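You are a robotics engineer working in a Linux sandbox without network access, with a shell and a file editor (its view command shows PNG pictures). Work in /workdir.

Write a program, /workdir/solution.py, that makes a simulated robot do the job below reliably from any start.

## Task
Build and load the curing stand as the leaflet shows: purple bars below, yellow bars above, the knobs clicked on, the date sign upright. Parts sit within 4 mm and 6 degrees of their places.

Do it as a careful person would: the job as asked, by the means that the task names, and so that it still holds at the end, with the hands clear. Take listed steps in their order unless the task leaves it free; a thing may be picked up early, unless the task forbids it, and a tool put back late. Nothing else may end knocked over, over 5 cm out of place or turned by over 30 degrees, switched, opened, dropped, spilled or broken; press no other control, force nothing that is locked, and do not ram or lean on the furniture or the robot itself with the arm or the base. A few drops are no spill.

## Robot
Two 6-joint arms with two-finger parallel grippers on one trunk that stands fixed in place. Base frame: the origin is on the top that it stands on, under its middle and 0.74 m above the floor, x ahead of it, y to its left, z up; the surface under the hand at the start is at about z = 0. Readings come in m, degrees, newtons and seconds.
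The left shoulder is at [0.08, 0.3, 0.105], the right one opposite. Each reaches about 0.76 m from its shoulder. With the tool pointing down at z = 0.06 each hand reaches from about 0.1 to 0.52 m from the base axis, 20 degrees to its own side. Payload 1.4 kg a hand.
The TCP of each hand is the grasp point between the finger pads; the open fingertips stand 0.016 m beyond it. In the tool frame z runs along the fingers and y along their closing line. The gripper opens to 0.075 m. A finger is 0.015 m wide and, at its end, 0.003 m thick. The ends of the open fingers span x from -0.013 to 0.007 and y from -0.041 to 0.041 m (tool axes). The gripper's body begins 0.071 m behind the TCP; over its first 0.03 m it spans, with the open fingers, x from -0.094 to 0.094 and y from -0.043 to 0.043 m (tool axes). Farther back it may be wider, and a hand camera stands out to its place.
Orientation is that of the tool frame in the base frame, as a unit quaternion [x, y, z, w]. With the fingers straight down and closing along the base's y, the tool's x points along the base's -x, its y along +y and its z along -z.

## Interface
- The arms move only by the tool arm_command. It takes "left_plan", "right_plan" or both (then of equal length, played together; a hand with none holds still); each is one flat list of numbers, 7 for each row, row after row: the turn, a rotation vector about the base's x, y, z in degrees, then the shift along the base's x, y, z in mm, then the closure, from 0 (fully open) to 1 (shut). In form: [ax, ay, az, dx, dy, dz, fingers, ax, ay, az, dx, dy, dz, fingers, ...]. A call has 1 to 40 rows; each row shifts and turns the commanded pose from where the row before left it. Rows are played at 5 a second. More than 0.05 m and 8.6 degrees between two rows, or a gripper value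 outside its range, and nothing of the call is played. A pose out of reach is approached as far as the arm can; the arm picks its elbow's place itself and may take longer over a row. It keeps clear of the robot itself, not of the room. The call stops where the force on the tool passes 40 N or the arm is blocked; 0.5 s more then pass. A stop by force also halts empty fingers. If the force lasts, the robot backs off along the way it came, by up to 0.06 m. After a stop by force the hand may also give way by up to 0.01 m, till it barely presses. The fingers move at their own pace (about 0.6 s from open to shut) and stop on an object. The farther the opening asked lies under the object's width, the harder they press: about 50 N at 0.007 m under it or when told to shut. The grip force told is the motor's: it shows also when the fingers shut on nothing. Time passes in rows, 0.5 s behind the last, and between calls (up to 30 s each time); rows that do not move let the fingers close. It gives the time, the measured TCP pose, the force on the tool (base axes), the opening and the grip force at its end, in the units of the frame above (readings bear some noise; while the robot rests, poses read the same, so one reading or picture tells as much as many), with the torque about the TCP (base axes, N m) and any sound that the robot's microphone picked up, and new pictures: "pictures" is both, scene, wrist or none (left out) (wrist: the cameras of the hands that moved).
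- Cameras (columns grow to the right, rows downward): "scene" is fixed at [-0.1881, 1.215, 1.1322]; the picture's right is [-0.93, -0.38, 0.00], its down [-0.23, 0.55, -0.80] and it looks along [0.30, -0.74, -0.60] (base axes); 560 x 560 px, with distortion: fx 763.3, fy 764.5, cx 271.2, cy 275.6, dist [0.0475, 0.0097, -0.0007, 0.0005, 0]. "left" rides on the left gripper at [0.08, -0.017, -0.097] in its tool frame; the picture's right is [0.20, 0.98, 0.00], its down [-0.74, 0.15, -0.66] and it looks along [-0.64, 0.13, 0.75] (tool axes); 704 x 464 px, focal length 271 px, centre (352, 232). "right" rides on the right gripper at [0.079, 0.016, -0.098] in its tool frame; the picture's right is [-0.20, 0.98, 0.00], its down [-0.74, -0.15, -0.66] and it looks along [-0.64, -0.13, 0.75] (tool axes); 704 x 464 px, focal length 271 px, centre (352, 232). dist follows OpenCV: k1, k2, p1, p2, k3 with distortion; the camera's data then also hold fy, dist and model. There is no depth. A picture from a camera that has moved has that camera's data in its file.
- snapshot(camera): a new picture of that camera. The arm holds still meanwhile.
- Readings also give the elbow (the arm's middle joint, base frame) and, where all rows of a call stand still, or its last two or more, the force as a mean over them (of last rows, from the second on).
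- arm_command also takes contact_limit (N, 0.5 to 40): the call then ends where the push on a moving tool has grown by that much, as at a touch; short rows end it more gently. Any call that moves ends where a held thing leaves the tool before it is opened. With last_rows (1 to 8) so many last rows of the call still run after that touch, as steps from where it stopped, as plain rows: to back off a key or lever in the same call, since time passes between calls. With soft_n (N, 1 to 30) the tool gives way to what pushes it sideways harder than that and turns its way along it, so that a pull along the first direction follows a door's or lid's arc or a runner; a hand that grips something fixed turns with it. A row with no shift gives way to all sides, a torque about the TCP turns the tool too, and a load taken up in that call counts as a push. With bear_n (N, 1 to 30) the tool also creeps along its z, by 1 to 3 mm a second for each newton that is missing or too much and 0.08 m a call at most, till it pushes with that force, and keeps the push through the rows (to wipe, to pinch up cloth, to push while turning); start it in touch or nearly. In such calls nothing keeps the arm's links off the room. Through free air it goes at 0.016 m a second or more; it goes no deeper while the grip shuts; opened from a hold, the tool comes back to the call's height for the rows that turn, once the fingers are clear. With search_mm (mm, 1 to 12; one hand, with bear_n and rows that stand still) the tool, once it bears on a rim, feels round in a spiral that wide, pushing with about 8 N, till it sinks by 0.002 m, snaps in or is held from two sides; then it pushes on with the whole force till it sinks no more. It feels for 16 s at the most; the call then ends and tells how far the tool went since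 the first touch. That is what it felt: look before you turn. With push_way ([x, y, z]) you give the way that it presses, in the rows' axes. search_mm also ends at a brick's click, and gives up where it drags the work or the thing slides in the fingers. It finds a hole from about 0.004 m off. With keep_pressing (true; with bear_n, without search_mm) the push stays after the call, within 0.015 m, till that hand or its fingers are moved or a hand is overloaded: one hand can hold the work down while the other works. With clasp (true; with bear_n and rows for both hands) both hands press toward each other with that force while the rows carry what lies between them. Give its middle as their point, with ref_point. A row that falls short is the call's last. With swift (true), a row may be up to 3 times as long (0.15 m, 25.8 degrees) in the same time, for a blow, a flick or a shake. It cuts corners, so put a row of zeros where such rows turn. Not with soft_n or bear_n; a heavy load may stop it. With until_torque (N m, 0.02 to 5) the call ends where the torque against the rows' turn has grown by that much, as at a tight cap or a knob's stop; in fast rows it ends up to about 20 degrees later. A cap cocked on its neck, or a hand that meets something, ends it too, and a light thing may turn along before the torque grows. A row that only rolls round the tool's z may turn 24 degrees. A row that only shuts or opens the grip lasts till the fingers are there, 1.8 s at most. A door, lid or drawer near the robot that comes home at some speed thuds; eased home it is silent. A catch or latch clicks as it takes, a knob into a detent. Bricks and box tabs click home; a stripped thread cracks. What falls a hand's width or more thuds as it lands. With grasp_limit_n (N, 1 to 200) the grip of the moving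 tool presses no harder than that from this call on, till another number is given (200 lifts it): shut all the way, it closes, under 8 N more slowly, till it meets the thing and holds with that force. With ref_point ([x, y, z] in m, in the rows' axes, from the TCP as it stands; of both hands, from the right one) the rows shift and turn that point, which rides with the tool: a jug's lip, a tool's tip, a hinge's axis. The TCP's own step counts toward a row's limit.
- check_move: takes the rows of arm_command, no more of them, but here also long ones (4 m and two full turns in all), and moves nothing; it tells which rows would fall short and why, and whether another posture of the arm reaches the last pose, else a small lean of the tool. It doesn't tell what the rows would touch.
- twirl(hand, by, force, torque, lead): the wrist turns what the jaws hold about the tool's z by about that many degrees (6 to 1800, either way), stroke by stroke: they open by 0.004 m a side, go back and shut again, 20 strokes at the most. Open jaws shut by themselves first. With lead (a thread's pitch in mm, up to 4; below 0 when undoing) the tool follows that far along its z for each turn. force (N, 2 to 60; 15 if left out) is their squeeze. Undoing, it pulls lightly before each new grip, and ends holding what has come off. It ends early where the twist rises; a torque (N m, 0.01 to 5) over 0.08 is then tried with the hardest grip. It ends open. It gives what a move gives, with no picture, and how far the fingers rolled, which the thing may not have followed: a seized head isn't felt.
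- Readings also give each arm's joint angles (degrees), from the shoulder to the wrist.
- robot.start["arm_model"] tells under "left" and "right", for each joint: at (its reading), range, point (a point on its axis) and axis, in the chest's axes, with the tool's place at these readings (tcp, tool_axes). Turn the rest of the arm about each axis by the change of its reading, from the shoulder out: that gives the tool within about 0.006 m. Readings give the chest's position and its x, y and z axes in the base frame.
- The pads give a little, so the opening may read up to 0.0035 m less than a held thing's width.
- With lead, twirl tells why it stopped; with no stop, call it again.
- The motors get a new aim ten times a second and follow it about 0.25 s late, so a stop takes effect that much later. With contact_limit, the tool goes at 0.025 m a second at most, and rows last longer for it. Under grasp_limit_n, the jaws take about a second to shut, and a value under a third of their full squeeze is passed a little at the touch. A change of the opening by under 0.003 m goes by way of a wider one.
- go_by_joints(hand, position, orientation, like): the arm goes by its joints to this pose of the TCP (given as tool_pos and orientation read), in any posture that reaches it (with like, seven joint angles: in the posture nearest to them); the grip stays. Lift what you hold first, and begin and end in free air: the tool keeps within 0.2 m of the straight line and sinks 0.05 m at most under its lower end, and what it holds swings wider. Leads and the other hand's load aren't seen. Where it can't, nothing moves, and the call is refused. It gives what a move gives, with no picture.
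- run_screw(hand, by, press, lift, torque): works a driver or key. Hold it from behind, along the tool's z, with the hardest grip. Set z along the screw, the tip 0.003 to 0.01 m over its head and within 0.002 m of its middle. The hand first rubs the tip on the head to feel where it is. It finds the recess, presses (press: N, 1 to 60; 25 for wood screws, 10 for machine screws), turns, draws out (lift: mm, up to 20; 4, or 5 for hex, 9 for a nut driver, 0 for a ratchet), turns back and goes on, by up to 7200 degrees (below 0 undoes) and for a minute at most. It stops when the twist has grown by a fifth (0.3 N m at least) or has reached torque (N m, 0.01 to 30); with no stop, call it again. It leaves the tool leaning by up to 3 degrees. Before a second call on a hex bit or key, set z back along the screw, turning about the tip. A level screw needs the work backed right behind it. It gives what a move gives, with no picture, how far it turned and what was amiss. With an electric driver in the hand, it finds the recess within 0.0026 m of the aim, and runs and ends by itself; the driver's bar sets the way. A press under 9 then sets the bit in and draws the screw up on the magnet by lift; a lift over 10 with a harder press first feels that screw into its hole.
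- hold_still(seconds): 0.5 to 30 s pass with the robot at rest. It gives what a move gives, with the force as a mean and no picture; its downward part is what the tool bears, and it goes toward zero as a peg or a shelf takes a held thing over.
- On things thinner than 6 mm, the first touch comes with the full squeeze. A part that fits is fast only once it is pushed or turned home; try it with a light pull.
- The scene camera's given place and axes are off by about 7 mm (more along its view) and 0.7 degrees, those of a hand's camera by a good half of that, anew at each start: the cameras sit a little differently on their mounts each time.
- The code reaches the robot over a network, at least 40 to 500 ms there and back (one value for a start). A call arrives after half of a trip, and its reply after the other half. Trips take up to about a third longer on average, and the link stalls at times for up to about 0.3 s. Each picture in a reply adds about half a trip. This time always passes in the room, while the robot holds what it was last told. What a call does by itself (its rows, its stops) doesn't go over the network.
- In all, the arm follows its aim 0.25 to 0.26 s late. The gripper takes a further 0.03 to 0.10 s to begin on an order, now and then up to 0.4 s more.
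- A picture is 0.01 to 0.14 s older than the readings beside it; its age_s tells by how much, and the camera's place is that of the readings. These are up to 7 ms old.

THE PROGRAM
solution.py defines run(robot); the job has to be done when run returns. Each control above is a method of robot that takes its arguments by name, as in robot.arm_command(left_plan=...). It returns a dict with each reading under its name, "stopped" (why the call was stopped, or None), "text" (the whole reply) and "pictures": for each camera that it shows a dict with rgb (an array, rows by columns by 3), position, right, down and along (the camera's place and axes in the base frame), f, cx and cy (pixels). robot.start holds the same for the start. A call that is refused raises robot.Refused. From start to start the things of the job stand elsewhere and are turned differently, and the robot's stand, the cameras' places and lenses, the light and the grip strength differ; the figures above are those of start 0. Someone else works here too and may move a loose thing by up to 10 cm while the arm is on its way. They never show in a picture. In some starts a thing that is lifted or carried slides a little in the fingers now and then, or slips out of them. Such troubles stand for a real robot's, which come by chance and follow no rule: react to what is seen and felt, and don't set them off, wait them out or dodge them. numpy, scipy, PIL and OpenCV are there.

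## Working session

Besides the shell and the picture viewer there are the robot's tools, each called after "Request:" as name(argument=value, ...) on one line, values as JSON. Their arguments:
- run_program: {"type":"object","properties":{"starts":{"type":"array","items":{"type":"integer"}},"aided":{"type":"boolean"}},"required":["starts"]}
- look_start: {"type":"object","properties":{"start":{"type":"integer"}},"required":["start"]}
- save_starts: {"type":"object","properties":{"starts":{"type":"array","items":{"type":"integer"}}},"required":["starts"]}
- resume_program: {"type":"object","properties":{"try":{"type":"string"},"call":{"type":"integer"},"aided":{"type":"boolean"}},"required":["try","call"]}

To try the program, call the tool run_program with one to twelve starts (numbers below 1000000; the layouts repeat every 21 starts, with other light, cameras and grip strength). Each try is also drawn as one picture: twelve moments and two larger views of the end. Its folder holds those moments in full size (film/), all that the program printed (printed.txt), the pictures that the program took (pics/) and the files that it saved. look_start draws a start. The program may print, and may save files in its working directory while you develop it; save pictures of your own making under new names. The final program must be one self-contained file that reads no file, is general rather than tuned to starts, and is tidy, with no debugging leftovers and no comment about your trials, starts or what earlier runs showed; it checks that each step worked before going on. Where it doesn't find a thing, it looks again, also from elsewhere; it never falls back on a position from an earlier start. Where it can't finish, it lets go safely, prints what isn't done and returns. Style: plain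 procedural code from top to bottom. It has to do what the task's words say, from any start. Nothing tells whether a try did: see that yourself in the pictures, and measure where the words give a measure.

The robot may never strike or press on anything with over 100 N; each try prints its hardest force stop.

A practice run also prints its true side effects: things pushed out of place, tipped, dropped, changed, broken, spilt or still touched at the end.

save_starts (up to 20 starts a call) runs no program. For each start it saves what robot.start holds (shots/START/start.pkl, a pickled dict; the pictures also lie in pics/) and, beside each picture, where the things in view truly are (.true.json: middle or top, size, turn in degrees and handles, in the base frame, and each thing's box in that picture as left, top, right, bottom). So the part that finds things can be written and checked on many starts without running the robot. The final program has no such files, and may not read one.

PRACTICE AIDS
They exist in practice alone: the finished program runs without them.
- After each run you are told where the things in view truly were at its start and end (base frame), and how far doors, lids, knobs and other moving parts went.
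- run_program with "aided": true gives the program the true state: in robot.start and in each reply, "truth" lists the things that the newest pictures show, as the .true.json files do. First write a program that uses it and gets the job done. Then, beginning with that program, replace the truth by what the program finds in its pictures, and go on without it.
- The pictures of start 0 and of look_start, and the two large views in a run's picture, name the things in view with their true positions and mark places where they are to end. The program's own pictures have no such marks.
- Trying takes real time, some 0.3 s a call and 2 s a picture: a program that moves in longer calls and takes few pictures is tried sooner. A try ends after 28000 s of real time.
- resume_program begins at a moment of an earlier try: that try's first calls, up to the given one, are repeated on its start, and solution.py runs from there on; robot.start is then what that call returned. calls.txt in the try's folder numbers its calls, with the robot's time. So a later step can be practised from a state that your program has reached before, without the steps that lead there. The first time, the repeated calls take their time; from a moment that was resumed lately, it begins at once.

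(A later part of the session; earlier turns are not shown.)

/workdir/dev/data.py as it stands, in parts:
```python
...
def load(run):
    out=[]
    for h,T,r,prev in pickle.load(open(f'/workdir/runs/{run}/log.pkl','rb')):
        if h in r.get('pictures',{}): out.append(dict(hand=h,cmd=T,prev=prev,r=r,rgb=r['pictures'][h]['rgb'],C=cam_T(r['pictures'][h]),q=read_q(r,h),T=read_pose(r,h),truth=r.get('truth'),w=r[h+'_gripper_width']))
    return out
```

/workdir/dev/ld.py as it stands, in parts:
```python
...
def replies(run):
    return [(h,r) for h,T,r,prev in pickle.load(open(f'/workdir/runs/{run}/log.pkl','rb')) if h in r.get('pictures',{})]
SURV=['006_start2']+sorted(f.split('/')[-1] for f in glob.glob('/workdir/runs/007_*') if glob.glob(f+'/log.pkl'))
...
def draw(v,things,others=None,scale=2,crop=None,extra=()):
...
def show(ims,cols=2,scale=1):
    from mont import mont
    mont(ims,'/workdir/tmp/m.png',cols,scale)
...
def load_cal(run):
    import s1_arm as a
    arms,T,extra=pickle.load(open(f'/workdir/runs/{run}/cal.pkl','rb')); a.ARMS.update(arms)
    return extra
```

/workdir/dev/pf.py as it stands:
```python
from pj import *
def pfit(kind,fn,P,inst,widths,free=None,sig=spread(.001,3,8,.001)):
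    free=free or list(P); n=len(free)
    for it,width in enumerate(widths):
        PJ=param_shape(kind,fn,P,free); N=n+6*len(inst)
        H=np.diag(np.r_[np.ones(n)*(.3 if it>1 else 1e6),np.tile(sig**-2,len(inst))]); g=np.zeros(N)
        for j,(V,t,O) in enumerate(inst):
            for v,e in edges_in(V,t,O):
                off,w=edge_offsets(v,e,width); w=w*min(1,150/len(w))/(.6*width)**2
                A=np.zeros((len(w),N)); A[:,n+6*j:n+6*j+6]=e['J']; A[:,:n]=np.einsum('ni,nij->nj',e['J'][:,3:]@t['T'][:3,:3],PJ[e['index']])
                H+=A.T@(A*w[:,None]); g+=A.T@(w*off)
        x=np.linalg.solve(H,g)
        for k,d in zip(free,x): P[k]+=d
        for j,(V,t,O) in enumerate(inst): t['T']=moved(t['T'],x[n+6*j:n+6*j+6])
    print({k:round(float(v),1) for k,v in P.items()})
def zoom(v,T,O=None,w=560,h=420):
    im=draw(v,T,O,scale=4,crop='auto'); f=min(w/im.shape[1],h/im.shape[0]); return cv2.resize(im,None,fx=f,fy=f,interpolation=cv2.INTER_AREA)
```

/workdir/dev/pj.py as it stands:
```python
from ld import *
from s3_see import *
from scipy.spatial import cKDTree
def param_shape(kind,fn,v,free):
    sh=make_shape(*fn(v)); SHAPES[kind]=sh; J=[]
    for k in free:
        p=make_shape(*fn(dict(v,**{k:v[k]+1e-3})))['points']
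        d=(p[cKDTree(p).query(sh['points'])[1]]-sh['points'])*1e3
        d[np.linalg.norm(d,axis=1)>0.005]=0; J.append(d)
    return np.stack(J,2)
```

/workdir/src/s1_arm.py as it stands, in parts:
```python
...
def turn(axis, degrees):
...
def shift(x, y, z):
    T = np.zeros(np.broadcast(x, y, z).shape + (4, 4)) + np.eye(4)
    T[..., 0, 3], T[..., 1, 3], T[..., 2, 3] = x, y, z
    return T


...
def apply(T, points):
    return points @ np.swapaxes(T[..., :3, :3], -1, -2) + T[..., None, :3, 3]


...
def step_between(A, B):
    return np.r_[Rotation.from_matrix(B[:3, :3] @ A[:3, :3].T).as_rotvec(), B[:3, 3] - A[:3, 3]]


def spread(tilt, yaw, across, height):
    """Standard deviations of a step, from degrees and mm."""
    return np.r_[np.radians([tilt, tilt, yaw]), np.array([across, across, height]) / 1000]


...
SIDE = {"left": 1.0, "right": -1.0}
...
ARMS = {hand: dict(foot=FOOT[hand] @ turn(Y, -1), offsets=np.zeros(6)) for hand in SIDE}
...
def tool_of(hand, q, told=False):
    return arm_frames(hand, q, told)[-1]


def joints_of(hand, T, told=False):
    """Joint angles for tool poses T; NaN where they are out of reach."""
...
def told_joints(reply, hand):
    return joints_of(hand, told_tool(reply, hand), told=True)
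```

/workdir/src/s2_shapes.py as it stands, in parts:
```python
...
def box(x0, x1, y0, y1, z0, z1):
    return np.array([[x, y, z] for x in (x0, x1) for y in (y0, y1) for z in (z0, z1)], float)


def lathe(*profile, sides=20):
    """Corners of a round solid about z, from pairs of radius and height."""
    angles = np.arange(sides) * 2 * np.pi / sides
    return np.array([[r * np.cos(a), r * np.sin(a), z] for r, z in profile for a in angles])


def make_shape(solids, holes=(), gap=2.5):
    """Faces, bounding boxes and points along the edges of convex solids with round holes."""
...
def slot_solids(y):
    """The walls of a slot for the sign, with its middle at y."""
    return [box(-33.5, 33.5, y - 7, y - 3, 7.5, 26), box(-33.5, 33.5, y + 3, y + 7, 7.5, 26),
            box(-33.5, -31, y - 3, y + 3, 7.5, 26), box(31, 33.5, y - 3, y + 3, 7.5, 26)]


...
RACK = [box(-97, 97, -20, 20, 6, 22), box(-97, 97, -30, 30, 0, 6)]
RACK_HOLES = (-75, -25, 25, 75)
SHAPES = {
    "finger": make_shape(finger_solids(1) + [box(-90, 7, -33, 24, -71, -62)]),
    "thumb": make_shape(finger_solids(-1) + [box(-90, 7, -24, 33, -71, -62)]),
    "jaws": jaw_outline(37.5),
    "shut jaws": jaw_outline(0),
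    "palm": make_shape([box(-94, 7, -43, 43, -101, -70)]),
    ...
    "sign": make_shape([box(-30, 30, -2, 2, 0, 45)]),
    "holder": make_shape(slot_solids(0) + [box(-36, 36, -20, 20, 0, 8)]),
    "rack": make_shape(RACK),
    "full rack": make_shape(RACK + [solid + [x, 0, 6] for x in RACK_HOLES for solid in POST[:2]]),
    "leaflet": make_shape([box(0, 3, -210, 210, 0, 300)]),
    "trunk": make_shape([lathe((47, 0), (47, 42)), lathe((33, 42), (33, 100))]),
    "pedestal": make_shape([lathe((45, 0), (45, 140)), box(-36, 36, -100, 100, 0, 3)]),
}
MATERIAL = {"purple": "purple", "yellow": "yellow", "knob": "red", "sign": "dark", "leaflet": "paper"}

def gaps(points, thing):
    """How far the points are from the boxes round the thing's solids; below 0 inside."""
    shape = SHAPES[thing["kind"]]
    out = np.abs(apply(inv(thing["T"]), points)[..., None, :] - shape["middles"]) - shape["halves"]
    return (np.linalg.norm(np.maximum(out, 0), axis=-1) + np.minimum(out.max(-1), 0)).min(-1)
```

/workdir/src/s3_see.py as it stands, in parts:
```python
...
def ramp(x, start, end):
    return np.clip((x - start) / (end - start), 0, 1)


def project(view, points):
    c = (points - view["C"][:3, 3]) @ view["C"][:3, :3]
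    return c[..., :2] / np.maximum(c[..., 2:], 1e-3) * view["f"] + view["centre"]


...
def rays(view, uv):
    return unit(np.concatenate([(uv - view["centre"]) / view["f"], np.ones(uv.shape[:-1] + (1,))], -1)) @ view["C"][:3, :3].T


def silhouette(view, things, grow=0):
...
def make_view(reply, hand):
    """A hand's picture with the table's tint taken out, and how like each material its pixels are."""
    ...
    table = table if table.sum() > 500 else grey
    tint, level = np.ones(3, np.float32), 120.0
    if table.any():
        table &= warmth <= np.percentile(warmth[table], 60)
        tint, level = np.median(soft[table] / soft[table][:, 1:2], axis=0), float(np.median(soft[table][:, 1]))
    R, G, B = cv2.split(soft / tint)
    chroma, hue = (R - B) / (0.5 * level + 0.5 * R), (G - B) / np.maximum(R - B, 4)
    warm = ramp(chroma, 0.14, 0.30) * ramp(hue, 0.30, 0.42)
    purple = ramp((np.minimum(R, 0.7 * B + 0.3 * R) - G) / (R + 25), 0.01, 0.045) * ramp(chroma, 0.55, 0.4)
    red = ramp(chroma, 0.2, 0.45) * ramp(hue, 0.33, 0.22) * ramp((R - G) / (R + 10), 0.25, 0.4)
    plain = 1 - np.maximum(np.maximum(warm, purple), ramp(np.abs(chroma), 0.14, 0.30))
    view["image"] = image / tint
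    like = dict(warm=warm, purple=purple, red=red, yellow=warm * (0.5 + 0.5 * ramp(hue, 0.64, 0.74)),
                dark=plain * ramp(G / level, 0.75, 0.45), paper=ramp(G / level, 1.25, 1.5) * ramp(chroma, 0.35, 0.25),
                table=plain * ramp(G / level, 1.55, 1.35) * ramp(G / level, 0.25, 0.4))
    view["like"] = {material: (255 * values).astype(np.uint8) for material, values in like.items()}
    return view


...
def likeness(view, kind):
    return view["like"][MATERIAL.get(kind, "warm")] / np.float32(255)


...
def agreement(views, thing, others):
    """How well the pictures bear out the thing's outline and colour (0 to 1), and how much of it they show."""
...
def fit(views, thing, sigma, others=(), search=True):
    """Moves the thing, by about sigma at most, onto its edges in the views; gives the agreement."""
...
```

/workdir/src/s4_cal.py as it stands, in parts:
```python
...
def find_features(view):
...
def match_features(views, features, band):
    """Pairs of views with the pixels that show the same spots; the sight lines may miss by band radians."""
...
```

View /workdir/tmp/m.png

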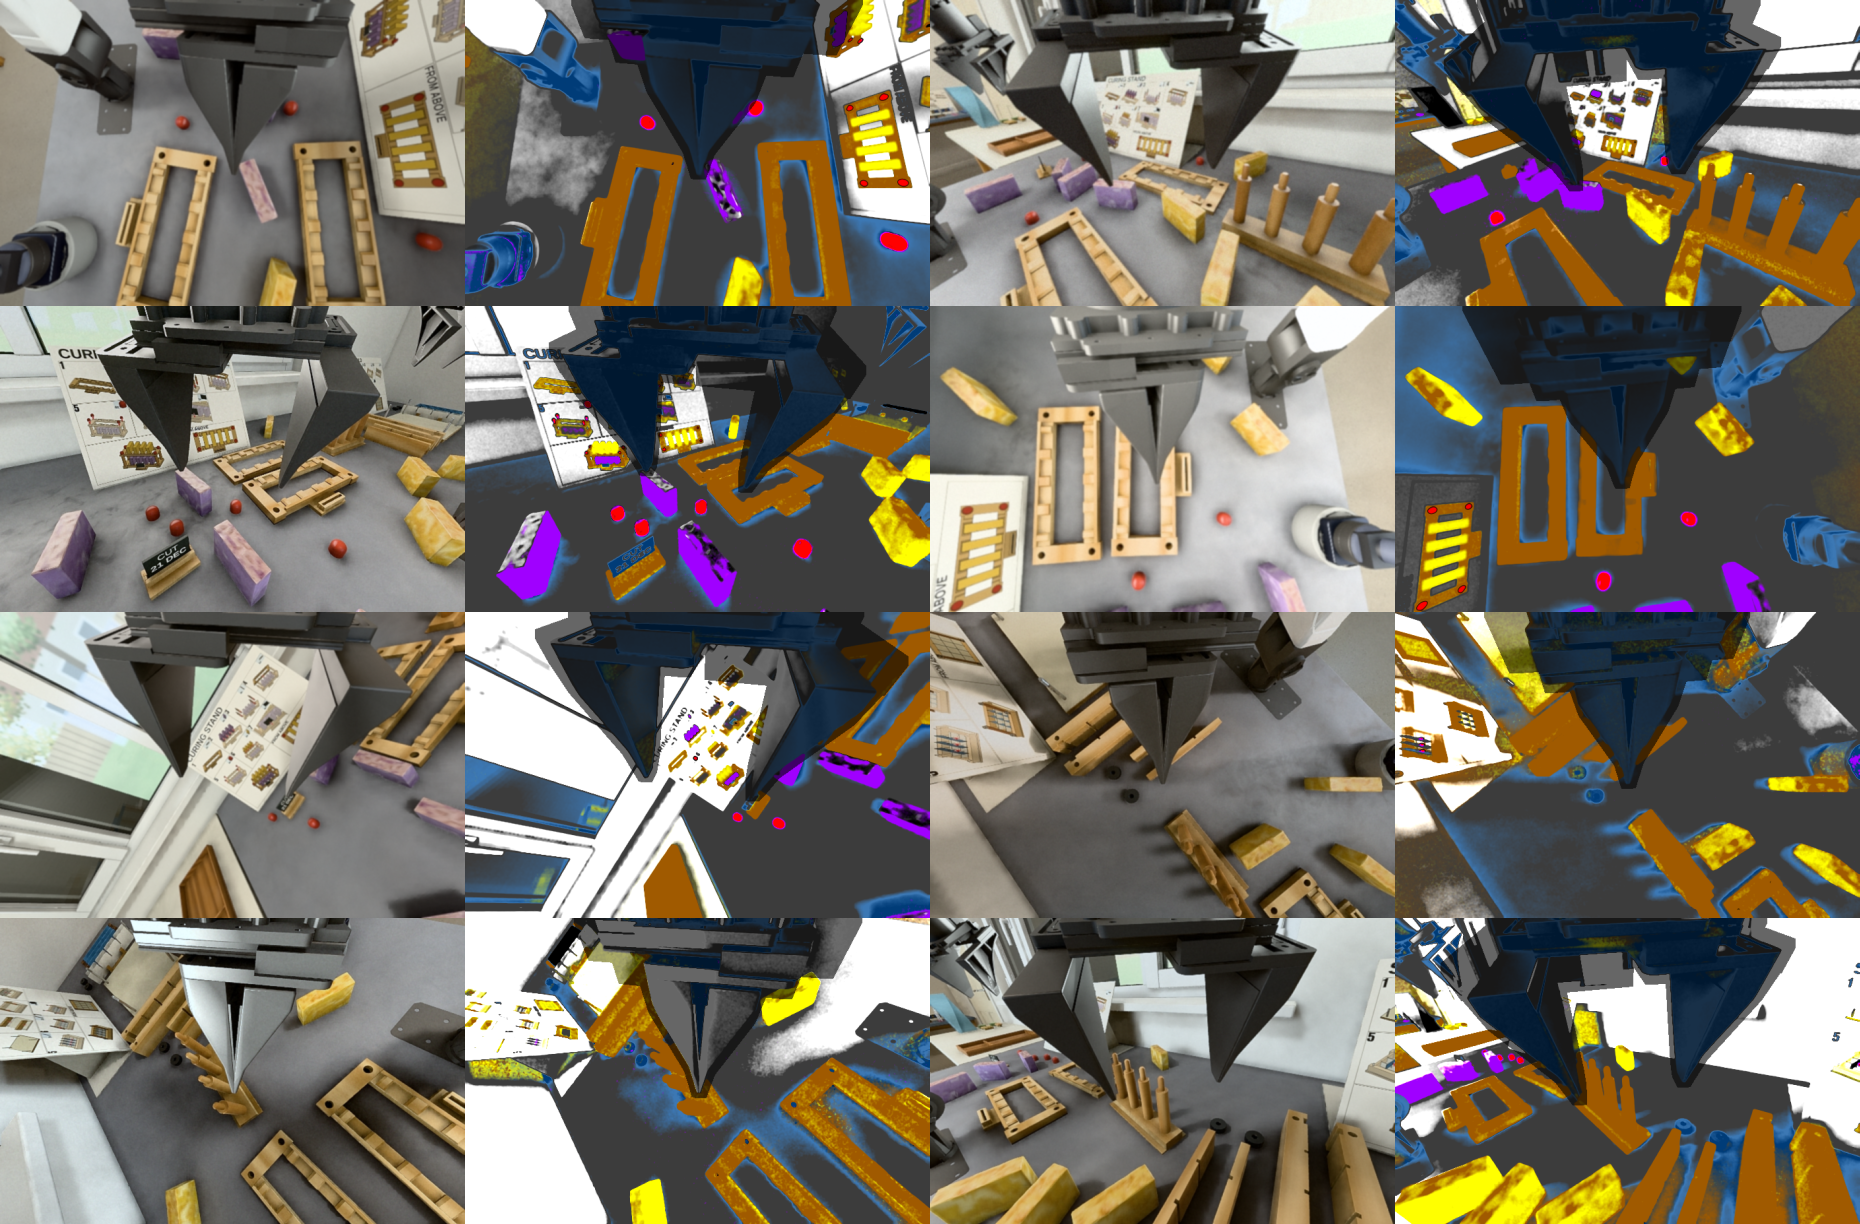

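```bash
cd /workdir/src; python - <<'E'
s=open('s3_see.py').read()
s=s.replace("0.7 * B + 0.3 * R","0.55 * B + 0.45 * R")
s=s.replace('''dark=plain * ramp(G / level, 0.75, 0.45), paper=ramp(G / level, 1.25, 1.5) * ramp(chroma, 0.35, 0.25),
                table=plain * ramp(G / level, 1.55, 1.35) * ramp(G / level, 0.25, 0.4))''','''dark=ramp(np.abs(chroma), 0.3, 0.14) * ramp(G / level, 0.75, 0.45), paper=ramp(G / level, 0.8, 1.9))''')
s=s.replace('''    plain = 1 - np.maximum(np.maximum(warm, purple), ramp(np.abs(chroma), 0.14, 0.30))
''','')
open('s3_see.py','w').write(s)
s=open('s2_shapes.py').read()
s=s.replace('''    "leaflet": make_shape([box(0, 3, -210, 210, 0, 300)]),
''','''    "leaflet": make_shape([box(0, 8, -210, 210, 0, 300)], gap=6),
    "other leaflet": make_shape([box(0, 8, -150, 150, 0, 360)], gap=6),
''').replace('"leaflet": "paper"}','"leaflet": "paper", "other leaflet": "paper"}')
open('s2_shapes.py','w').write(s)
E
cat > s5_find.py <<'E'
from s4_cal import *


# ---------------------------------------------------------------- finding things

CELL = 0.004
GROUND = np.stack(np.meshgrid(np.arange(-0.08, 0.68, CELL), np.arange(-1.0, 0.8, CELL), [0.0], indexing="ij"), -1)[:, :, 0]
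STANDING = shift(0, 0, 0.0296)
# The ways in which a thing can rest on the table; the first is the one that it is laid out in.
BAR_RESTS = [STANDING, shift(0, 0, 0.0122) @ turn(X, 90), shift(0, 0, 0.0441) @ turn(Y, 90)]
RESTS = {"purple": BAR_RESTS, "yellow": BAR_RESTS, "leaflet": [turn(Y, 30)], "other leaflet": [turn(Y, 30)]}
YAWS = {"base": np.arange(0, 360, 5), "knob": [0], "leaflet": [-3, 0, 3], "other leaflet": [-3, 0, 3]}


def from_above(views, kind, heights, known):
    """For each height, a map of how like the kind's material the spots look, where no known thing covers them."""
    total = np.zeros((len(heights),) + GROUND.shape[:2] + (2,), np.float32)
    for view in views:
        free = view["open"] & ~silhouette(view, known)
        layers = np.dstack([likeness(view, kind) * free, free]).astype(np.float32)
        for k, z in enumerate(heights):
            total[k] += cv2.remap(layers, project(view, GROUND + [0, 0, z]).astype(np.float32), None, cv2.INTER_LINEAR)
    return total[..., 0] / (total[..., 1] + 0.2)


def likely_poses(views, kind, rest, known, count):
    """The poses at which the thing's shape best fills a patch of its colour, with their scores."""
    corners = apply(rest, np.vstack(SHAPES[kind]["solids"]))
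    heights = min(corners[:, Z].max(), 0.11) * np.array([0.15, 0.45, 0.62, 0.9])
    maps = from_above(views, kind, heights, known)
    steps = CELL * np.arange(-(n := int(np.linalg.norm(corners[:, :2], axis=1).max() / CELL) + 4), n + 1)
    patch = np.stack(np.meshgrid(steps, steps, heights, indexing="ij"), -1)
    gap = gaps(patch.reshape(-1, 3), dict(kind=kind, T=rest)).reshape(patch.shape[:3])
    inside, round_it = gap < 0, (gap > 0.003) & (gap < 0.013)
    template = (inside / inside.sum() - 0.7 * round_it / round_it.sum()).astype(np.float32)
    yaws, scores = YAWS.get(kind, np.arange(0, 180, 6)), []
    for yaw in yaws:
        turned = cv2.warpAffine(template, cv2.getRotationMatrix2D((n, n), float(yaw), 1), template.shape[:2])
        scores.append(sum(cv2.filter2D(layer, -1, turned[..., k], borderType=cv2.BORDER_CONSTANT) for k, layer in enumerate(maps)))
    best = np.max(scores, 0)
    i, j = np.nonzero((best >= cv2.dilate(best, np.ones((7, 7)))) & (best > 0.08))
    order = np.argsort(-best[i, j])[:count]
    return [(best[i, j], shift(*GROUND[i, j]) @ turn(Z, yaws[np.argmax([s[i, j] for s in scores])]) @ rest) for i, j in zip(i[order], j[order])]


def overlap(thing, other):
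    return (gaps(apply(thing["T"], SHAPES[thing["kind"]]["points"][::5] * 0.9), other) < 0).mean() > 0.05


def find(views, kind, count, known, rests=1):
    """Up to so many things of that kind that stand on the table besides the known ones."""
    found, tries = [], []
    for rest in RESTS.get(kind, [np.eye(4)])[:rests]:
        for score, T in likely_poses(views, kind, rest, known, count + 3):
            tries.append(dict(kind=kind, T=T, score=score))
            fit(views, tries[-1], spread(0.01, 2 if kind in ("base", "deck") else 6, 6, 0.01), known)
    while len(found) < count and tries:
        best = max(tries, key=lambda thing: thing["score"] * thing["match"])
        found.append(best)
        tries = [thing for thing in tries if thing is not best and not overlap(thing, best)]
    for thing in found:
        fit(views, thing, spread(0.01, 3, 3, 0.01), known + found)
    return found, tries
E
cd ../dev; cat > t_f.py <<'E'
from pf import *
from s5_find import *
import time
for run in SURV[int(sys.argv[1]):int(sys.argv[2])]:
    R=replies(run)[:16]; AL=load_cal(run); V=[make_view(r,h) for h,r in R]
    known=[dict(kind='trunk',T=np.eye(4))]+[dict(kind='pedestal',T=ARMS[h]['foot']) for h in SIDE]
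    print(run)
    for kind,n in (('leaflet',1),('other leaflet',1),('purple',4),('base',1),('deck',1),('full rack',1),('yellow',4),('knob',4),('holder',1)):
        t0=time.time(); F,rest=find(V,kind,n,known); known+=F
        k={'full rack':'post','holder':'sign'}.get(kind,kind); A=[t['T'][:2,3] for t in AL if t['kind']==k]
        if k=='post': A=[np.mean(A,0)]
        print('  %-9s %.1fs'%(kind[:9],time.time()-t0),*['%.2f/%.2f:%s'%(t['score'],t['match'],'%.0f'%(1e3*np.linalg.norm(A-t['T'][:2,3],axis=1).min()) if len(A) else t['T'][:2,3]) for t in F],'|',*['%.2f/%.2f'%(t['score'],t['match']) for t in rest])
    pickle.dump(known,open(f'../runs/{run}/known.pkl','wb'))
E
(python t_f.py 0 4 > ../tmp/a.txt 2>&1 &) ; python t_f.py 4 8 > ../tmp/b.txt 2>&1; sleep 5; cat ../tmp/a.txt ../tmp/b.txt
```

```text
006_start2
  leaflet   1.4s 0.31/0.38:[0.62 0.47] | 0.32/0.31
  other lea 1.5s 0.28/0.63:[ 0.52 -0.72] | 0.28/0.27 0.28/0.59 0.28/0.41
  purple    2.8s 0.62/0.79:0 0.54/0.80:0 0.53/0.81:1 0.53/0.84:1 | 0.24/0.11 0.14/0.11
  base      6.2s 0.64/0.87:0 | 0.62/0.58 0.41/0.35 0.39/0.34
  deck      4.8s 0.65/0.87:0 | 0.42/0.31 0.40/0.32
  full rack 3.7s 0.49/0.87:1 | 0.43/0.26 0.43/0.30 0.42/0.27
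  yellow    3.4s 0.49/0.95:0 0.48/0.93:0 0.45/0.92:0 0.42/0.87:0 | 0.30/0.45 0.29/0.37 0.29/0.52
  knob      1.0s 0.77/0.95:2 0.83/0.86:462 0.83/0.86:188 0.83/0.84:87 |
  holder    1.9s 0.66/0.54:0 | 0.52/0.36 0.50/0.28 0.49/0.32
007_start21
  leaflet   1.4s 0.21/0.66:[0.54 0.14] | 0.23/0.25 0.22/0.25
  other lea 1.5s 0.20/0.58:[ 0.53 -0.85] | 0.20/0.26 0.18/0.21
  purple    2.9s 0.57/0.85:0 0.49/0.86:1 0.53/0.77:1 0.51/0.77:1 | 0.11/0.09 0.09/0.10
  base      6.3s 0.63/0.84:0 | 0.63/0.54 0.45/0.46 0.45/0.48
  deck      4.5s 0.69/0.86:0 | 0.47/0.45 0.46/0.48 0.41/0.50
  full rack 3.4s 0.53/0.85:1 | 0.44/0.32 0.44/0.32
  yellow    3.1s 0.59/0.91:0 0.51/0.95:1 0.48/0.95:1 0.47/0.93:2 | 0.28/0.47 0.27/0.24
  knob      1.6s 0.84/0.91:146 0.84/0.87:86 0.81/0.85:1 0.81/0.82:205 | 0.23/0.00 0.16/0.00 0.16/0.00
  holder    1.9s 0.66/0.65:0 | 0.58/0.38 0.55/0.39 0.55/0.49
007_start22
  leaflet   1.4s 0.17/0.71:[0.53 0.09] | 0.19/0.13 0.18/0.18 0.17/0.19
  other lea 1.2s 0.18/0.27:[0.24 0.64] | 0.19/0.10 0.19/0.07 0.18/0.07
  purple    3.2s 0.56/0.83:0 0.54/0.87:0 0.55/0.84:0 0.53/0.84:1 | 0.27/0.22 0.09/0.15
  base      6.1s 0.67/0.84:0 | 0.62/0.54 0.42/0.43 0.40/0.43
  deck      4.2s 0.67/0.85:0 | 0.44/0.39 0.40/0.38 0.40/0.39
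  full rack 3.1s 0.54/0.90:1 | 0.41/0.36
  yellow    2.6s 0.51/0.96:1 0.44/0.93:0 0.41/0.88:1 0.37/0.90:0 | 0.36/0.00 0.28/0.00 0.26/0.45
  knob      1.6s 0.84/0.94:61 0.83/0.93:1 0.84/0.76:115 0.82/0.79:1 | 0.19/0.00 0.19/0.00 0.13/0.00
  holder    1.9s 0.56/0.71:0 | 0.57/0.33 0.56/0.36 0.55/0.00
007_start24
  leaflet   1.2s 0.22/0.59:[ 0.53 -0.8 ] | 0.26/0.22 0.24/0.29 0.24/0.23
  other lea 1.4s 0.23/0.62:[0.53 0.21] | 0.25/0.19 0.24/0.33 0.24/0.18
  purple    3.2s 0.58/0.90:0 0.52/0.90:0 0.52/0.84:0 0.45/0.88:0 | 0.23/0.08
  base      6.6s 0.70/0.83:0 | 0.63/0.52 0.43/0.41 0.42/0.34
  deck      5.1s 0.68/0.82:0 | 0.44/0.36 0.44/0.35
  full rack 3.4s 0.50/0.82:1 | 0.47/0.23 0.46/0.27 0.46/0.24
  yellow    3.3s 0.50/0.96:0 0.48/0.95:0 0.47/0.94:0 0.46/0.94:0 | 0.30/0.29
  knob      1.4s 0.84/0.89:298 0.82/0.86:445 0.79/0.88:1 0.80/0.86:405 | 0.18/0.00 0.13/0.00 0.08/0.00
  holder    1.8s 0.63/0.69:1 | 0.56/0.48 0.54/0.46 0.54/0.56
007_start25
  leaflet   1.4s 0.19/0.47:[0.52 0.4 ] | 0.22/0.26 0.22/0.24 0.22/0.28
  other lea 1.4s 0.24/0.32:[ 0.61 -0.78] | 0.21/0.33 0.20/0.28 0.18/0.19
  purple    2.5s 0.59/0.95:0 0.64/0.87:0 0.53/0.90:1 0.49/0.86:0 | 0.10/0.13 0.10/0.14 0.09/0.06
  base      6.5s 0.67/0.83:0 | 0.63/0.60 0.41/0.33 0.41/0.45
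  deck      4.7s 0.70/0.86:0 | 0.42/0.27 0.41/0.28
  full rack 3.8s 0.54/0.88:1 | 0.45/0.25 0.44/0.23 0.43/0.25
  yellow    3.2s 0.49/0.93:0 0.48/0.92:1 0.45/0.96:0 0.45/0.89:0 | 0.28/0.46 0.27/0.46
  knob      1.1s 0.84/0.92:97 0.79/0.93:177 0.83/0.87:309 0.80/0.85:1 |
  holder    1.9s 0.66/0.62:1 | 0.51/0.42 0.51/0.31 0.50/0.23
007_start26
  leaflet   1.4s 0.29/0.31:[0.61 0.08] | 0.30/0.27 0.29/0.18
  other lea 1.4s 0.29/0.21:[0.62 0.48] | 0.29/0.12
  purple    2.6s 0.57/0.90:0 0.57/0.87:1 0.53/0.85:0 0.55/0.81:0 | 0.22/0.06
  base      6.3s 0.61/0.87:0 | 0.59/0.59 0.45/0.40 0.45/0.39
  deck      4.8s 0.63/0.88:0 | 0.47/0.35 0.46/0.41 0.41/0.39
  full rack 3.0s 0.46/0.82:1 | 0.42/0.23 0.42/0.21 0.42/0.23
  yellow    3.1s 0.48/0.93:0 0.45/0.94:0 0.44/0.98:0 0.47/0.90:0 | 0.32/0.38
  knob      1.9s 0.82/0.86:249 0.77/0.84:263 0.73/0.83:2 0.78/0.77:146 | 0.09/0.02 0.09/0.01 0.09/0.01
  holder    1.9s 0.62/0.75:1 | 0.56/0.49 0.54/0.38 0.54/0.45
007_start29
  leaflet   1.2s 0.28/0.47:[ 0.2  -0.72] | 0.31/0.34 0.29/0.34
  other lea 1.2s 0.27/0.33:[ 0.61 -0.74] | 0.28/0.05 0.28/0.27
  purple    2.7s 0.59/0.88:1 0.52/0.86:1 0.55/0.82:1 0.53/0.71:1 | 0.22/0.08 0.11/0.12
  base      6.6s 0.65/0.80:0 | 0.61/0.56 0.36/0.39
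  deck      4.6s 0.66/0.86:0 | 0.36/0.40 0.35/0.33 0.34/0.38
  full rack 4.0s 0.51/0.84:0 | 0.42/0.48 0.41/0.15
  yellow    3.5s 0.57/0.90:0 0.43/0.88:0 0.46/0.79:0 0.45/0.79:0 | 0.31/0.36 0.30/0.39
  knob      1.0s 0.77/0.94:1 0.75/0.93:51 0.70/0.87:0 0.63/0.81:1 |
  holder    1.7s 0.63/0.67:1 | 0.54/0.53 0.53/0.57 0.48/0.34
007_start32
  leaflet   1.5s 0.35/0.71:[0.48 0.56] | 0.35/0.17 0.34/0.15 0.34/0.11
  other lea 1.3s 0.35/0.24:[ 0.61 -0.17] | 0.34/0.14
  purple    2.9s 0.54/0.91:0 0.51/0.91:0 0.47/0.94:0 0.52/0.87:2 | 0.13/0.17 0.13/0.12
  base      6.1s 0.65/0.87:0 | 0.61/0.58 0.40/0.30
  deck      5.0s 0.65/0.89:0 | 0.41/0.28 0.41/0.27
  full rack 3.9s 0.48/0.91:0 | 0.43/0.25 0.42/0.21 0.41/0.25
  yellow    3.4s 0.51/0.93:0 0.46/0.98:1 0.47/0.91:1 0.43/0.93:0 | 0.42/0.12 0.37/0.26
  knob      1.0s 0.80/0.93:120 0.75/0.97:71 0.76/0.95:1 0.74/0.89:260 |
  holder    1.8s 0.62/0.61:2 | 0.52/0.50 0.50/0.32 0.50/0.34
```

```bash
cd /workdir/src; python - <<'E'
s=open('s5_find.py').read()
s=s.replace("def likely_poses(views, kind, rest, known, count):","def likely_poses(views, kind, rest, known, count, where):")
s=s.replace("best = np.max(scores, 0)\n","best = np.max(scores, 0) * where\n")
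s=s.replace("def find(views, kind, count, known, rests=1):","def find(views, kind, count, known, rests=1, where=True):").replace("known, count + 3):","known, count + 3, where):")
s+='''

def leaflet_line(pairs):
    """The cells along the foot of the leaning leaflets, from the spots on them that two views show."""
    feet = [np.zeros(0)]
    for a, b, uv_a, uv_b in pairs:
        ray_a, ray_b, line = rays(a, uv_a), rays(b, uv_b), b["C"][:3, 3] - a["C"][:3, 3]
        normal = np.cross(ray_a, ray_b)
        spots = a["C"][:3, 3] + ray_a * ((np.cross(line, ray_b) * normal).sum(1) / (normal**2).sum(1))[:, None]
        feet.append((spots @ [1, 0, -np.tan(np.radians(30))])[(spots[:, Z] > 0.03) & (spots[:, Z] < 0.3)])
    votes = (np.abs(np.concatenate(feet) - GROUND[:, :1, X]) < 0.008).sum(1) * (GROUND[:, 0, X] > 0.4)
    return np.abs(GROUND[..., X] - GROUND[votes.argmax(), 0, X]) < 0.015
'''
open('s5_find.py','w').write(s)
E
cd ../dev; cat > t_g.py <<'E'
from pf import *
from s5_find import *
ims=[]
for run in SURV:
    R=replies(run)[:16]; AL=load_cal(run); V=[make_view(r,h) for h,r in R]
    known=[t for t in pickle.load(open(f'../runs/{run}/known.pkl','rb')) if 'leaf' not in t['kind']]
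    where=leaflet_line(match_features(V,[find_features(v) for v in V],0.04)); L=[]
    for kind in ('leaflet','other leaflet'):
        F,rest=find(V,kind,1,known,where=where); known+=F; L+=F
        print(run,kind,*['%.2f/%.2f:%s'%(t['score'],t['match'],t['T'][:2,3]) for t in F+rest])
    if run in SURV[1::2]: ims+=[draw(V[k],L,scale=1) for k in (0,6,8,14)]
show(ims,4,.66)
E
python t_g.py
```

```text
006_start2 leaflet 0.30/0.57:[0.53 0.41] 0.25/0.66:[ 0.52 -0.66]
006_start2 other leaflet 0.25/0.70:[ 0.52 -0.61] 0.13/0.10:[0.52 0.71]
007_start21 leaflet 0.21/0.65:[0.54 0.14] 0.15/0.36:[ 0.53 -0.79]
007_start21 other leaflet 0.18/0.57:[ 0.53 -0.85]
007_start22 leaflet 0.18/0.72:[0.53 0.09]
007_start22 other leaflet 0.14/0.64:[0.53 0.03] 0.17/0.36:[ 0.52 -0.86] 0.14/0.16:[0.52 0.15]
007_start24 leaflet 0.22/0.63:[0.53 0.27] 0.22/0.64:[ 0.53 -0.8 ] 0.21/0.64:[ 0.53 -0.8 ]
007_start24 other leaflet 0.25/0.63:[ 0.53 -0.86]
007_start25 leaflet 0.19/0.48:[0.52 0.4 ] 0.15/0.58:[ 0.52 -0.66]
007_start25 other leaflet 0.15/0.48:[ 0.52 -0.73]
007_start26 leaflet 0.29/0.72:[0.52 0.1 ]
007_start26 other leaflet 0.23/0.67:[0.52 0.04] 0.23/0.37:[ 0.51 -0.87]
007_start29 leaflet 0.24/0.62:[ 0.51 -0.66] 0.24/0.51:[0.52 0.41] 0.22/0.41:[0.53 0.47]
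007_start29 other leaflet 0.26/0.64:[0.53 0.47]
007_start32 leaflet 0.35/0.71:[0.48 0.56] 0.25/0.57:[ 0.47 -0.51] 0.22/0.31:[ 0.47 -0.42] 0.22/0.57:[ 0.47 -0.52]
007_start32 other leaflet 0.28/0.57:[ 0.47 -0.46]
```

View /workdir/tmp/m.png

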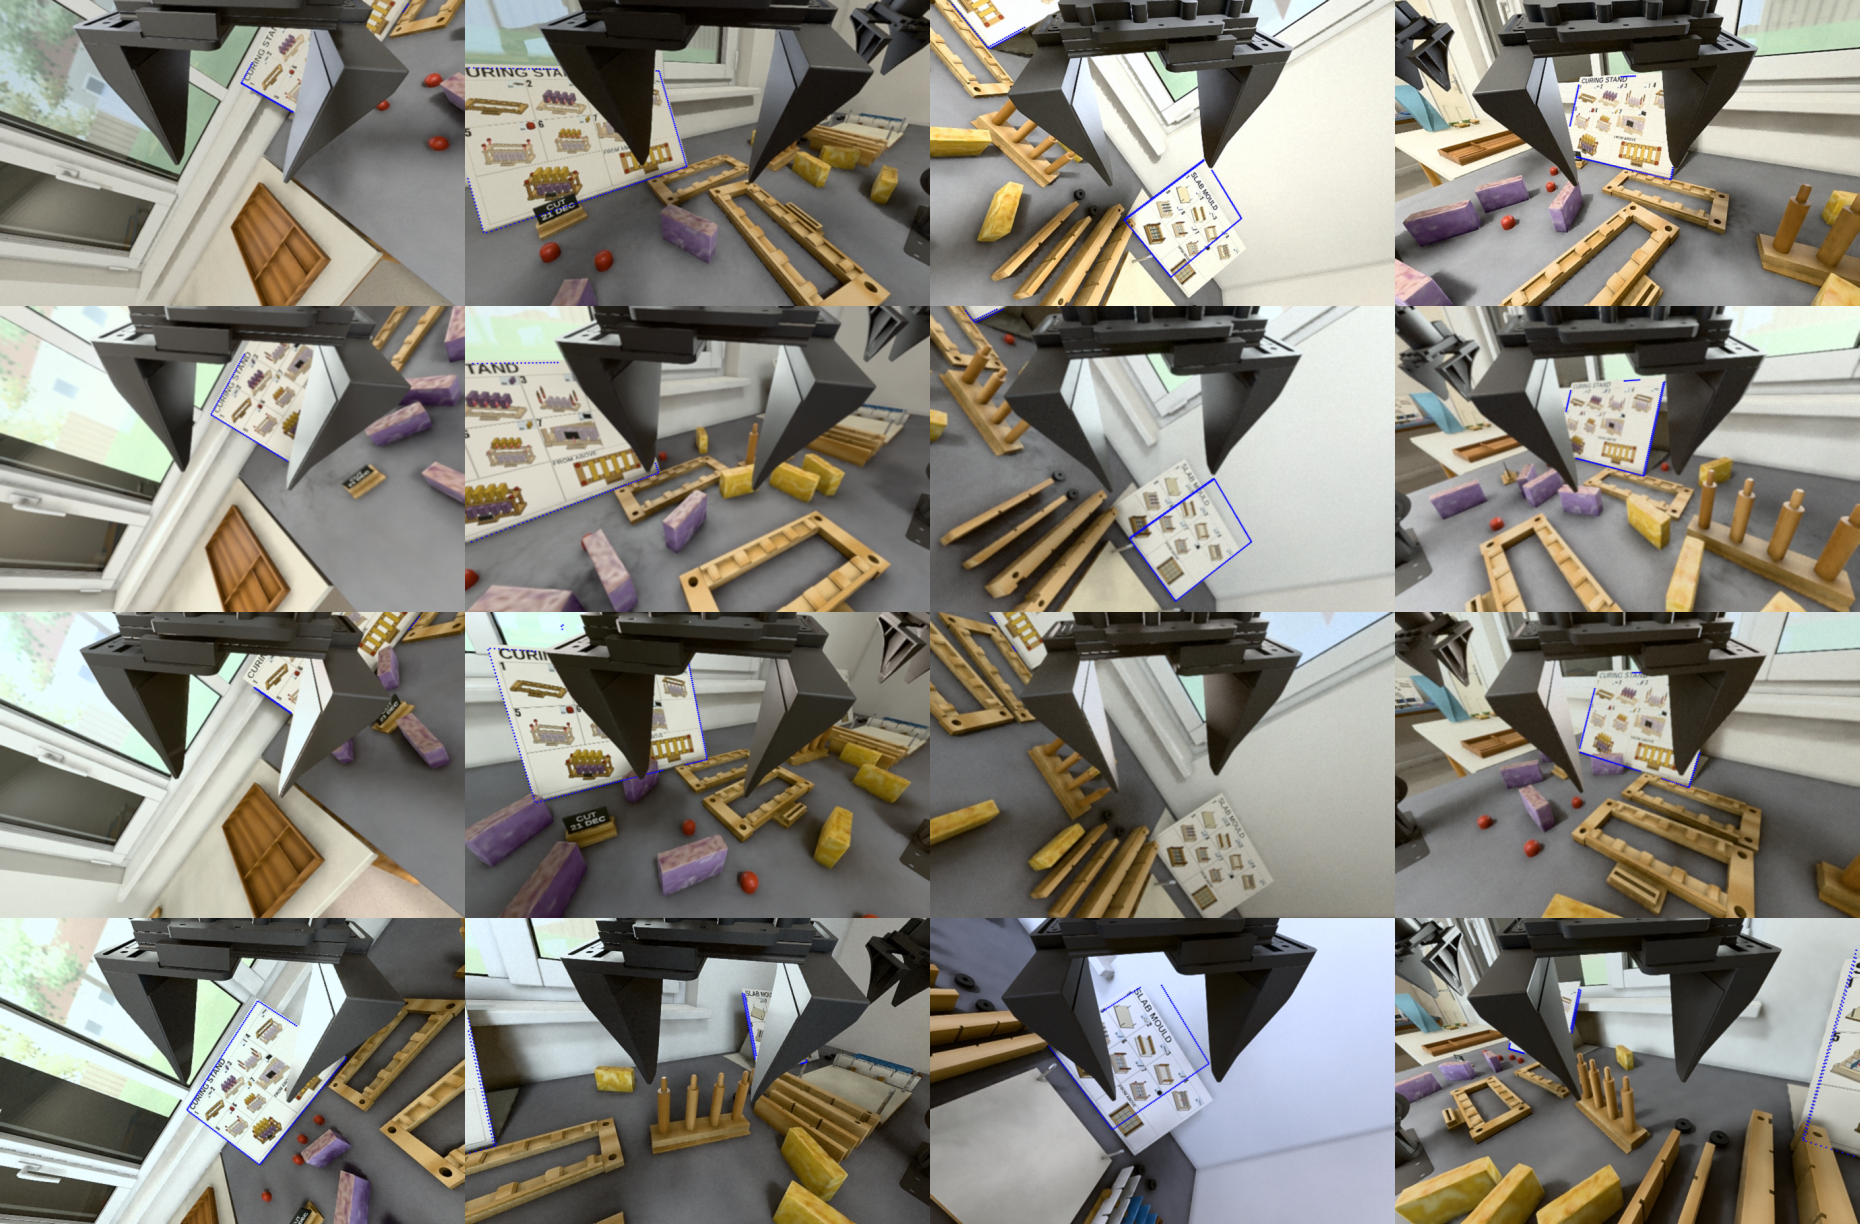

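```bash
cd /workdir/src; python - <<'E'
s=open('s2_shapes.py').read()
s=s.replace('''    "other leaflet": make_shape([box(0, 8, -150, 150, 0, 360)], gap=6),
''','').replace(', "other leaflet": "paper"}',', "full holder": "board"}')
s=s.replace('''    "holder": make_shape(slot_solids(0) + [box(-36, 36, -20, 20, 0, 8)]),''','''    "holder": make_shape(HOLDER),
    "full holder": make_shape(HOLDER + [box(-30, 30, -2, 2, 26, 53)]),''').replace('RACK_HOLES =','HOLDER = slot_solids(0) + [box(-36, 36, -20, 20, 0, 8)]\nRACK_HOLES =')
open('s2_shapes.py','w').write(s)
s=open('s5_find.py').read()
s=s.replace(', "other leaflet": [turn(Y, 30)]','').replace(', "other leaflet": [-3, 0, 3]','')
open('s5_find.py','w').write(s)
s=open('s3_see.py').read()
s=s.replace('''    like = dict(warm''','''    dark = ramp(np.abs(chroma), 0.3, 0.14) * ramp(G / level, 0.75, 0.45)
    like = dict(warm''').replace('''dark=ramp(np.abs(chroma), 0.3, 0.14) * ramp(G / level, 0.75, 0.45), paper''','''dark=dark, board=np.maximum(warm, dark), paper''')
open('s3_see.py','w').write(s)
E
cd ../dev; cat > t_g.py <<'E'
from pf import *
from s5_find import *
for run in SURV:
    R=replies(run)[:16]; AL=load_cal(run); V=[make_view(r,h) for h,r in R]
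    known=[t for t in pickle.load(open(f'../runs/{run}/known.pkl','rb')) if 'leaf' not in t['kind'] and 'holder' not in t['kind']]
    where=leaflet_line(match_features(V,[find_features(v) for v in V],0.04))
    F,rest=find(V,'leaflet',2,known,where=where); known+=F; print(run,*['%.2f/%.2f:%s'%(t['score'],t['match'],t['T'][:2,3]) for t in F+rest])
    s=[t for t in AL if t['kind']=='sign'][0]
    F,rest=find(V,'full holder',1,known); known+=F; print('    ',*['%.2f/%.2f:%.0f'%(t['score'],t['match'],1e3*np.linalg.norm(t['T'][:2,3]-s['T'][:2,3])) for t in F+rest])
    pickle.dump(known,open(f'../runs/{run}/known.pkl','wb'))
E
python t_g.py > ../tmp/a.txt 2>&1 &
cat > t_h.py <<'E'
from ld import *
from s1_arm import *
E,Q=[],[]
for run in SURV[1:]:
    for h,T,r,prev in pickle.load(open(f'../runs/{run}/log.pkl','rb'))[8:]:
        q=told_joints(r,h); e=joints_of(h,T,True)-q; A=tool_of(h,q,True); J=np.array([step_between(A,B) for B in tool_of(h,q+.01*np.eye(6),True)])/np.radians(.01)
        E.append(e); Q.append(J@np.r_[r[h+'_ft_torque'],r[h+'_ft_force']])
E,Q=np.array(E),np.array(Q)
for j in range(6): print(j,np.polyfit(E[:,j],Q[:,j],1),np.corrcoef(E[:,j],Q[:,j])[0,1].round(2),E[:,j].std().round(2),Q[:,j].std().round(3))
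E
python t_h.py; wait; cat ../tmp/a.txt
```

```text
0 [-0.15  0.  ] -0.23 0.25 0.16
1 [-0.26  0.03] -0.47 0.33 0.184
2 [-0.25 -0.  ] -0.54 0.5 0.237
3 [-0.    0.01] -0.0 0.31 0.132
4 [0.01 0.01] 0.07 0.46 0.097
5 [-0.02 -0.  ] -0.19 0.38 0.036
006_start2 0.30/0.57:[0.53 0.41] 0.25/0.66:[ 0.52 -0.66]
     0.51/0.68:0 0.53/0.24:148 0.52/0.22:271 0.49/0.33:1447
007_start21 0.21/0.64:[0.54 0.14] 0.15/0.36:[ 0.53 -0.79]
     0.53/0.49:960 0.55/0.45:546 0.50/0.44:446 0.49/0.42:550
007_start22 0.18/0.72:[0.53 0.09] 0.12/0.34:[ 0.52 -0.87]
     0.54/0.84:0 0.54/0.45:664 0.53/0.40:580 0.53/0.44:986
007_start24 0.22/0.64:[0.53 0.27] 0.22/0.64:[ 0.53 -0.8 ]
     0.54/0.75:1 0.56/0.45:464 0.52/0.34:1073 0.49/0.38:338
007_start25 0.19/0.48:[0.52 0.4 ] 0.15/0.59:[ 0.52 -0.66]
     0.51/0.82:0 0.48/0.25:1210 0.47/0.29:1244 0.47/0.30:1485
007_start26 0.29/0.72:[0.52 0.1 ] 0.17/0.35:[ 0.51 -0.81]
     0.54/0.38:997 0.55/0.36:570 0.54/0.37:593 0.54/0.33:605
007_start29 0.24/0.62:[ 0.51 -0.66] 0.24/0.52:[0.52 0.41]
     0.53/0.42:514 0.53/0.02:1155 0.53/0.26:318 0.51/0.37:297
007_start32 0.35/0.71:[0.48 0.56] 0.25/0.55:[ 0.47 -0.51]
     0.51/0.48:2 0.51/0.43:1387 0.51/0.38:1390 0.48/0.34:1038
```

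```bash
cd /workdir/src; python - <<'E'
s=open('s5_find.py').read()
s=s.replace("likely_poses(views, kind, rest, known, count + 3, where):",'likely_poses(views, "holder" if kind == "full holder" else kind, rest, known, count + 4, where):')
open('s5_find.py','w').write(s)
E
cd ../dev; cat > t_g.py <<'E'
from pf import *
from s5_find import *
for run in SURV:
    R=replies(run)[:16]; AL=load_cal(run); V=[make_view(r,h) for h,r in R]
    known=[t for t in pickle.load(open(f'../runs/{run}/known.pkl','rb')) if 'holder' not in t['kind']]
    s=[t for t in AL if t['kind']=='sign'][0]
    F,rest=find(V,'full holder',1,known)
    def sm(t):
        h=dict(kind='holder',T=t['T']); g=dict(kind='sign',T=t['T']@shift(0,0,.008)); return agreement(V,h,known+[g])[0],agreement(V,g,known+[h])[0]
    print(run,*['%.2f/%.2f(%.2f %.2f):%.0f'%(t['score'],t['match'],*sm(t),1e3*np.linalg.norm(t['T'][:2,3]-s['T'][:2,3])) for t in F+rest])
    pickle.dump(known+F,open(f'../runs/{run}/known.pkl','wb'))
E
python t_g.py
```

```text
006_start2 0.66/0.68(0.73 0.69):0 0.52/0.36(0.38 0.00):923 0.50/0.34(0.22 0.00):756 0.49/0.40(0.38 0.00):938 0.49/0.31(0.20 0.00):748
007_start21 0.66/0.80(0.80 0.91):0 0.58/0.50(0.44 0.00):807 0.55/0.46(0.34 0.00):779 0.55/0.43(0.53 0.00):546 0.54/0.44(0.48 0.00):550
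007_start22 0.56/0.84(0.83 0.88):0 0.57/0.39(0.18 0.00):781 0.56/0.40(0.38 0.09):842 0.55/0.00(0.00 0.00):327 0.55/0.43(0.60 0.00):659
007_start24 0.63/0.76(0.81 0.59):1 0.56/0.44(0.50 0.00):464 0.54/0.38(0.29 0.00):338 0.54/0.42(0.47 0.00):340 0.52/0.48(0.44 0.00):1031
007_start25 0.66/0.81(0.79 0.93):0 0.51/0.37(0.34 0.00):990 0.51/0.37(0.28 0.00):828 0.50/0.31(0.23 0.01):803 0.49/0.33(0.27 0.01):973
007_start26 0.62/0.82(0.84 0.79):1 0.56/0.36(0.51 0.00):570 0.55/0.38(0.33 0.06):997 0.54/0.47(0.32 0.00):872 0.54/0.00(0.00 0.00):219
007_start29 0.63/0.78(0.79 0.91):1 0.55/0.02(0.02 0.00):1171 0.55/0.35(0.35 0.00):317 0.49/0.48(0.44 0.01):1002 0.49/0.40(0.47 0.00):1018
007_start32 0.62/0.63(0.77 0.45):2 0.52/0.42(0.47 0.04):1387 0.50/0.32(0.21 0.00):834 0.50/0.35(0.36 0.02):963 0.50/0.39(0.36 0.08):1391
```

```bash
cd /workdir/src; python - <<'E'
s=open('s2_shapes.py').read()
s=s.replace('''    "full holder": make_shape(HOLDER + [box(-30, 30, -2, 2, 26, 53)]),
''','').replace(', "full holder": "board"}','}').replace('HOLDER = slot_solids(0) + [box(-36, 36, -20, 20, 0, 8)]\n','').replace('make_shape(HOLDER)','make_shape(slot_solids(0) + [box(-36, 36, -20, 20, 0, 8)])')
s=s.replace('''lathe((33, 42), (33, 100))]),''','''lathe((33, 42), (33, 100)), box(-150, 15, -22, 22, 100, 500)], gap=20),''')
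s=s.replace('''    "pedestal": make_shape([lathe((45, 0), (45, 140)), box(-36, 36, -100, 100, 0, 3)]),
''','''    "pedestal": make_shape([lathe((42, 0), (42, 150))], gap=20),
    "parked arm": make_shape([box(-150, 60, -50, 50, 130, 400), box(-120, 330, -60, 60, 220, 520)], gap=20),
''')
open('s2_shapes.py','w').write(s)
s=open('s3_see.py').read()
s=s.replace(" board=np.maximum(warm, dark),","")
open('s3_see.py','w').write(s)
s=open('s5_find.py').read()
s=s.replace('"holder" if kind == "full holder" else kind','kind')
s=s.replace('''6, 6, 0.01), known)
''','''6, 6, 0.01), known)
            if kind == "holder":
                tries[-1]["match"] = (tries[-1]["match"] + agreement(views, contents(tries[-1])[1], known + tries[-1:])[0]) / 2
''')
s=s.replace('''def find(views''','''def contents(thing):
    """The single things that a found thing consists of."""
    if thing["kind"] == "holder":
        return [thing, dict(kind="sign", T=thing["T"] @ shift(0, 0, 0.008))]
    if thing["kind"] == "full rack":
        return [dict(thing, kind="rack")] + [dict(kind="post", T=thing["T"] @ shift(x / 1000, 0, 0.006)) for x in RACK_HOLES]
    return [thing]


def find(views''')
s+='''

def map_clutter(views, known):
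    """For each cell, how far it is from wooden things on the table that are no part of the job."""
    wood = from_above(views, "clutter", [0.02, 0.045], known).min(0) > 0.55
    wood = cv2.morphologyEx(wood.astype(np.uint8), cv2.MORPH_OPEN, np.ones((3, 3), np.uint8))
    return CELL * (cv2.distanceTransform(1 - wood, cv2.DIST_L2, 5) - 1)
'''
open('s5_find.py','w').write(s)
E
cd ../dev; cat > top.py <<'E'
from ld import *
from s5_find import *
COL=dict(purple=(200,60,160),yellow=(0,220,255),knob=(0,0,255),sign=(255,255,255),leaflet=(200,200,200))
def topview(things,clutter=None,k=700,label=''):
    im=np.zeros((int(.8*k),int(1.5*k),3),np.uint8)+40
    px=lambda p:np.c_[(.75-p[:,1])*k,(.72-p[:,0])*k]
    if clutter is not None:
        for p in px(GROUND[clutter<0]).astype(int): cv2.circle(im,tuple(p),2,(30,70,110),-1)
    for t in sorted(things,key=lambda t:t['T'][2,3]):
        if t['kind']=='parked arm': continue
        for c in SHAPES[t['kind']]['solids']:
            cv2.polylines(im,[cv2.convexHull(px(apply(t['T'],c)).astype(np.int32))],True,COL.get(t['kind'],(80,160,220)),1)
    cv2.putText(im,label,(5,20),0,.7,(255,255,255),1)
    return im[::-1,::-1]
E
cat > t_i.py <<'E'
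from top import *
ims=[]
for run in SURV:
    R=replies(run)[:16]; AL=load_cal(run); V=[make_view(r,h) for h,r in R]
    known=pickle.load(open(f'../runs/{run}/known.pkl','rb'))
    for t in known:
        if t['kind']=='full holder': t['kind']='holder'
    known=[u for t in known for u in contents(t)]
    C=map_clutter(V,known); pickle.dump((known,C),open(f'../runs/{run}/scene.pkl','wb')); ims.append(topview(known,C,420,run))
    if run=='007_start24': ex=draw(V[13],[t for t in known if t['kind'] in('trunk','pedestal')],[],scale=.8)
show(ims+[ex],3)
E
python t_i.py
```

```text
(no output)
```

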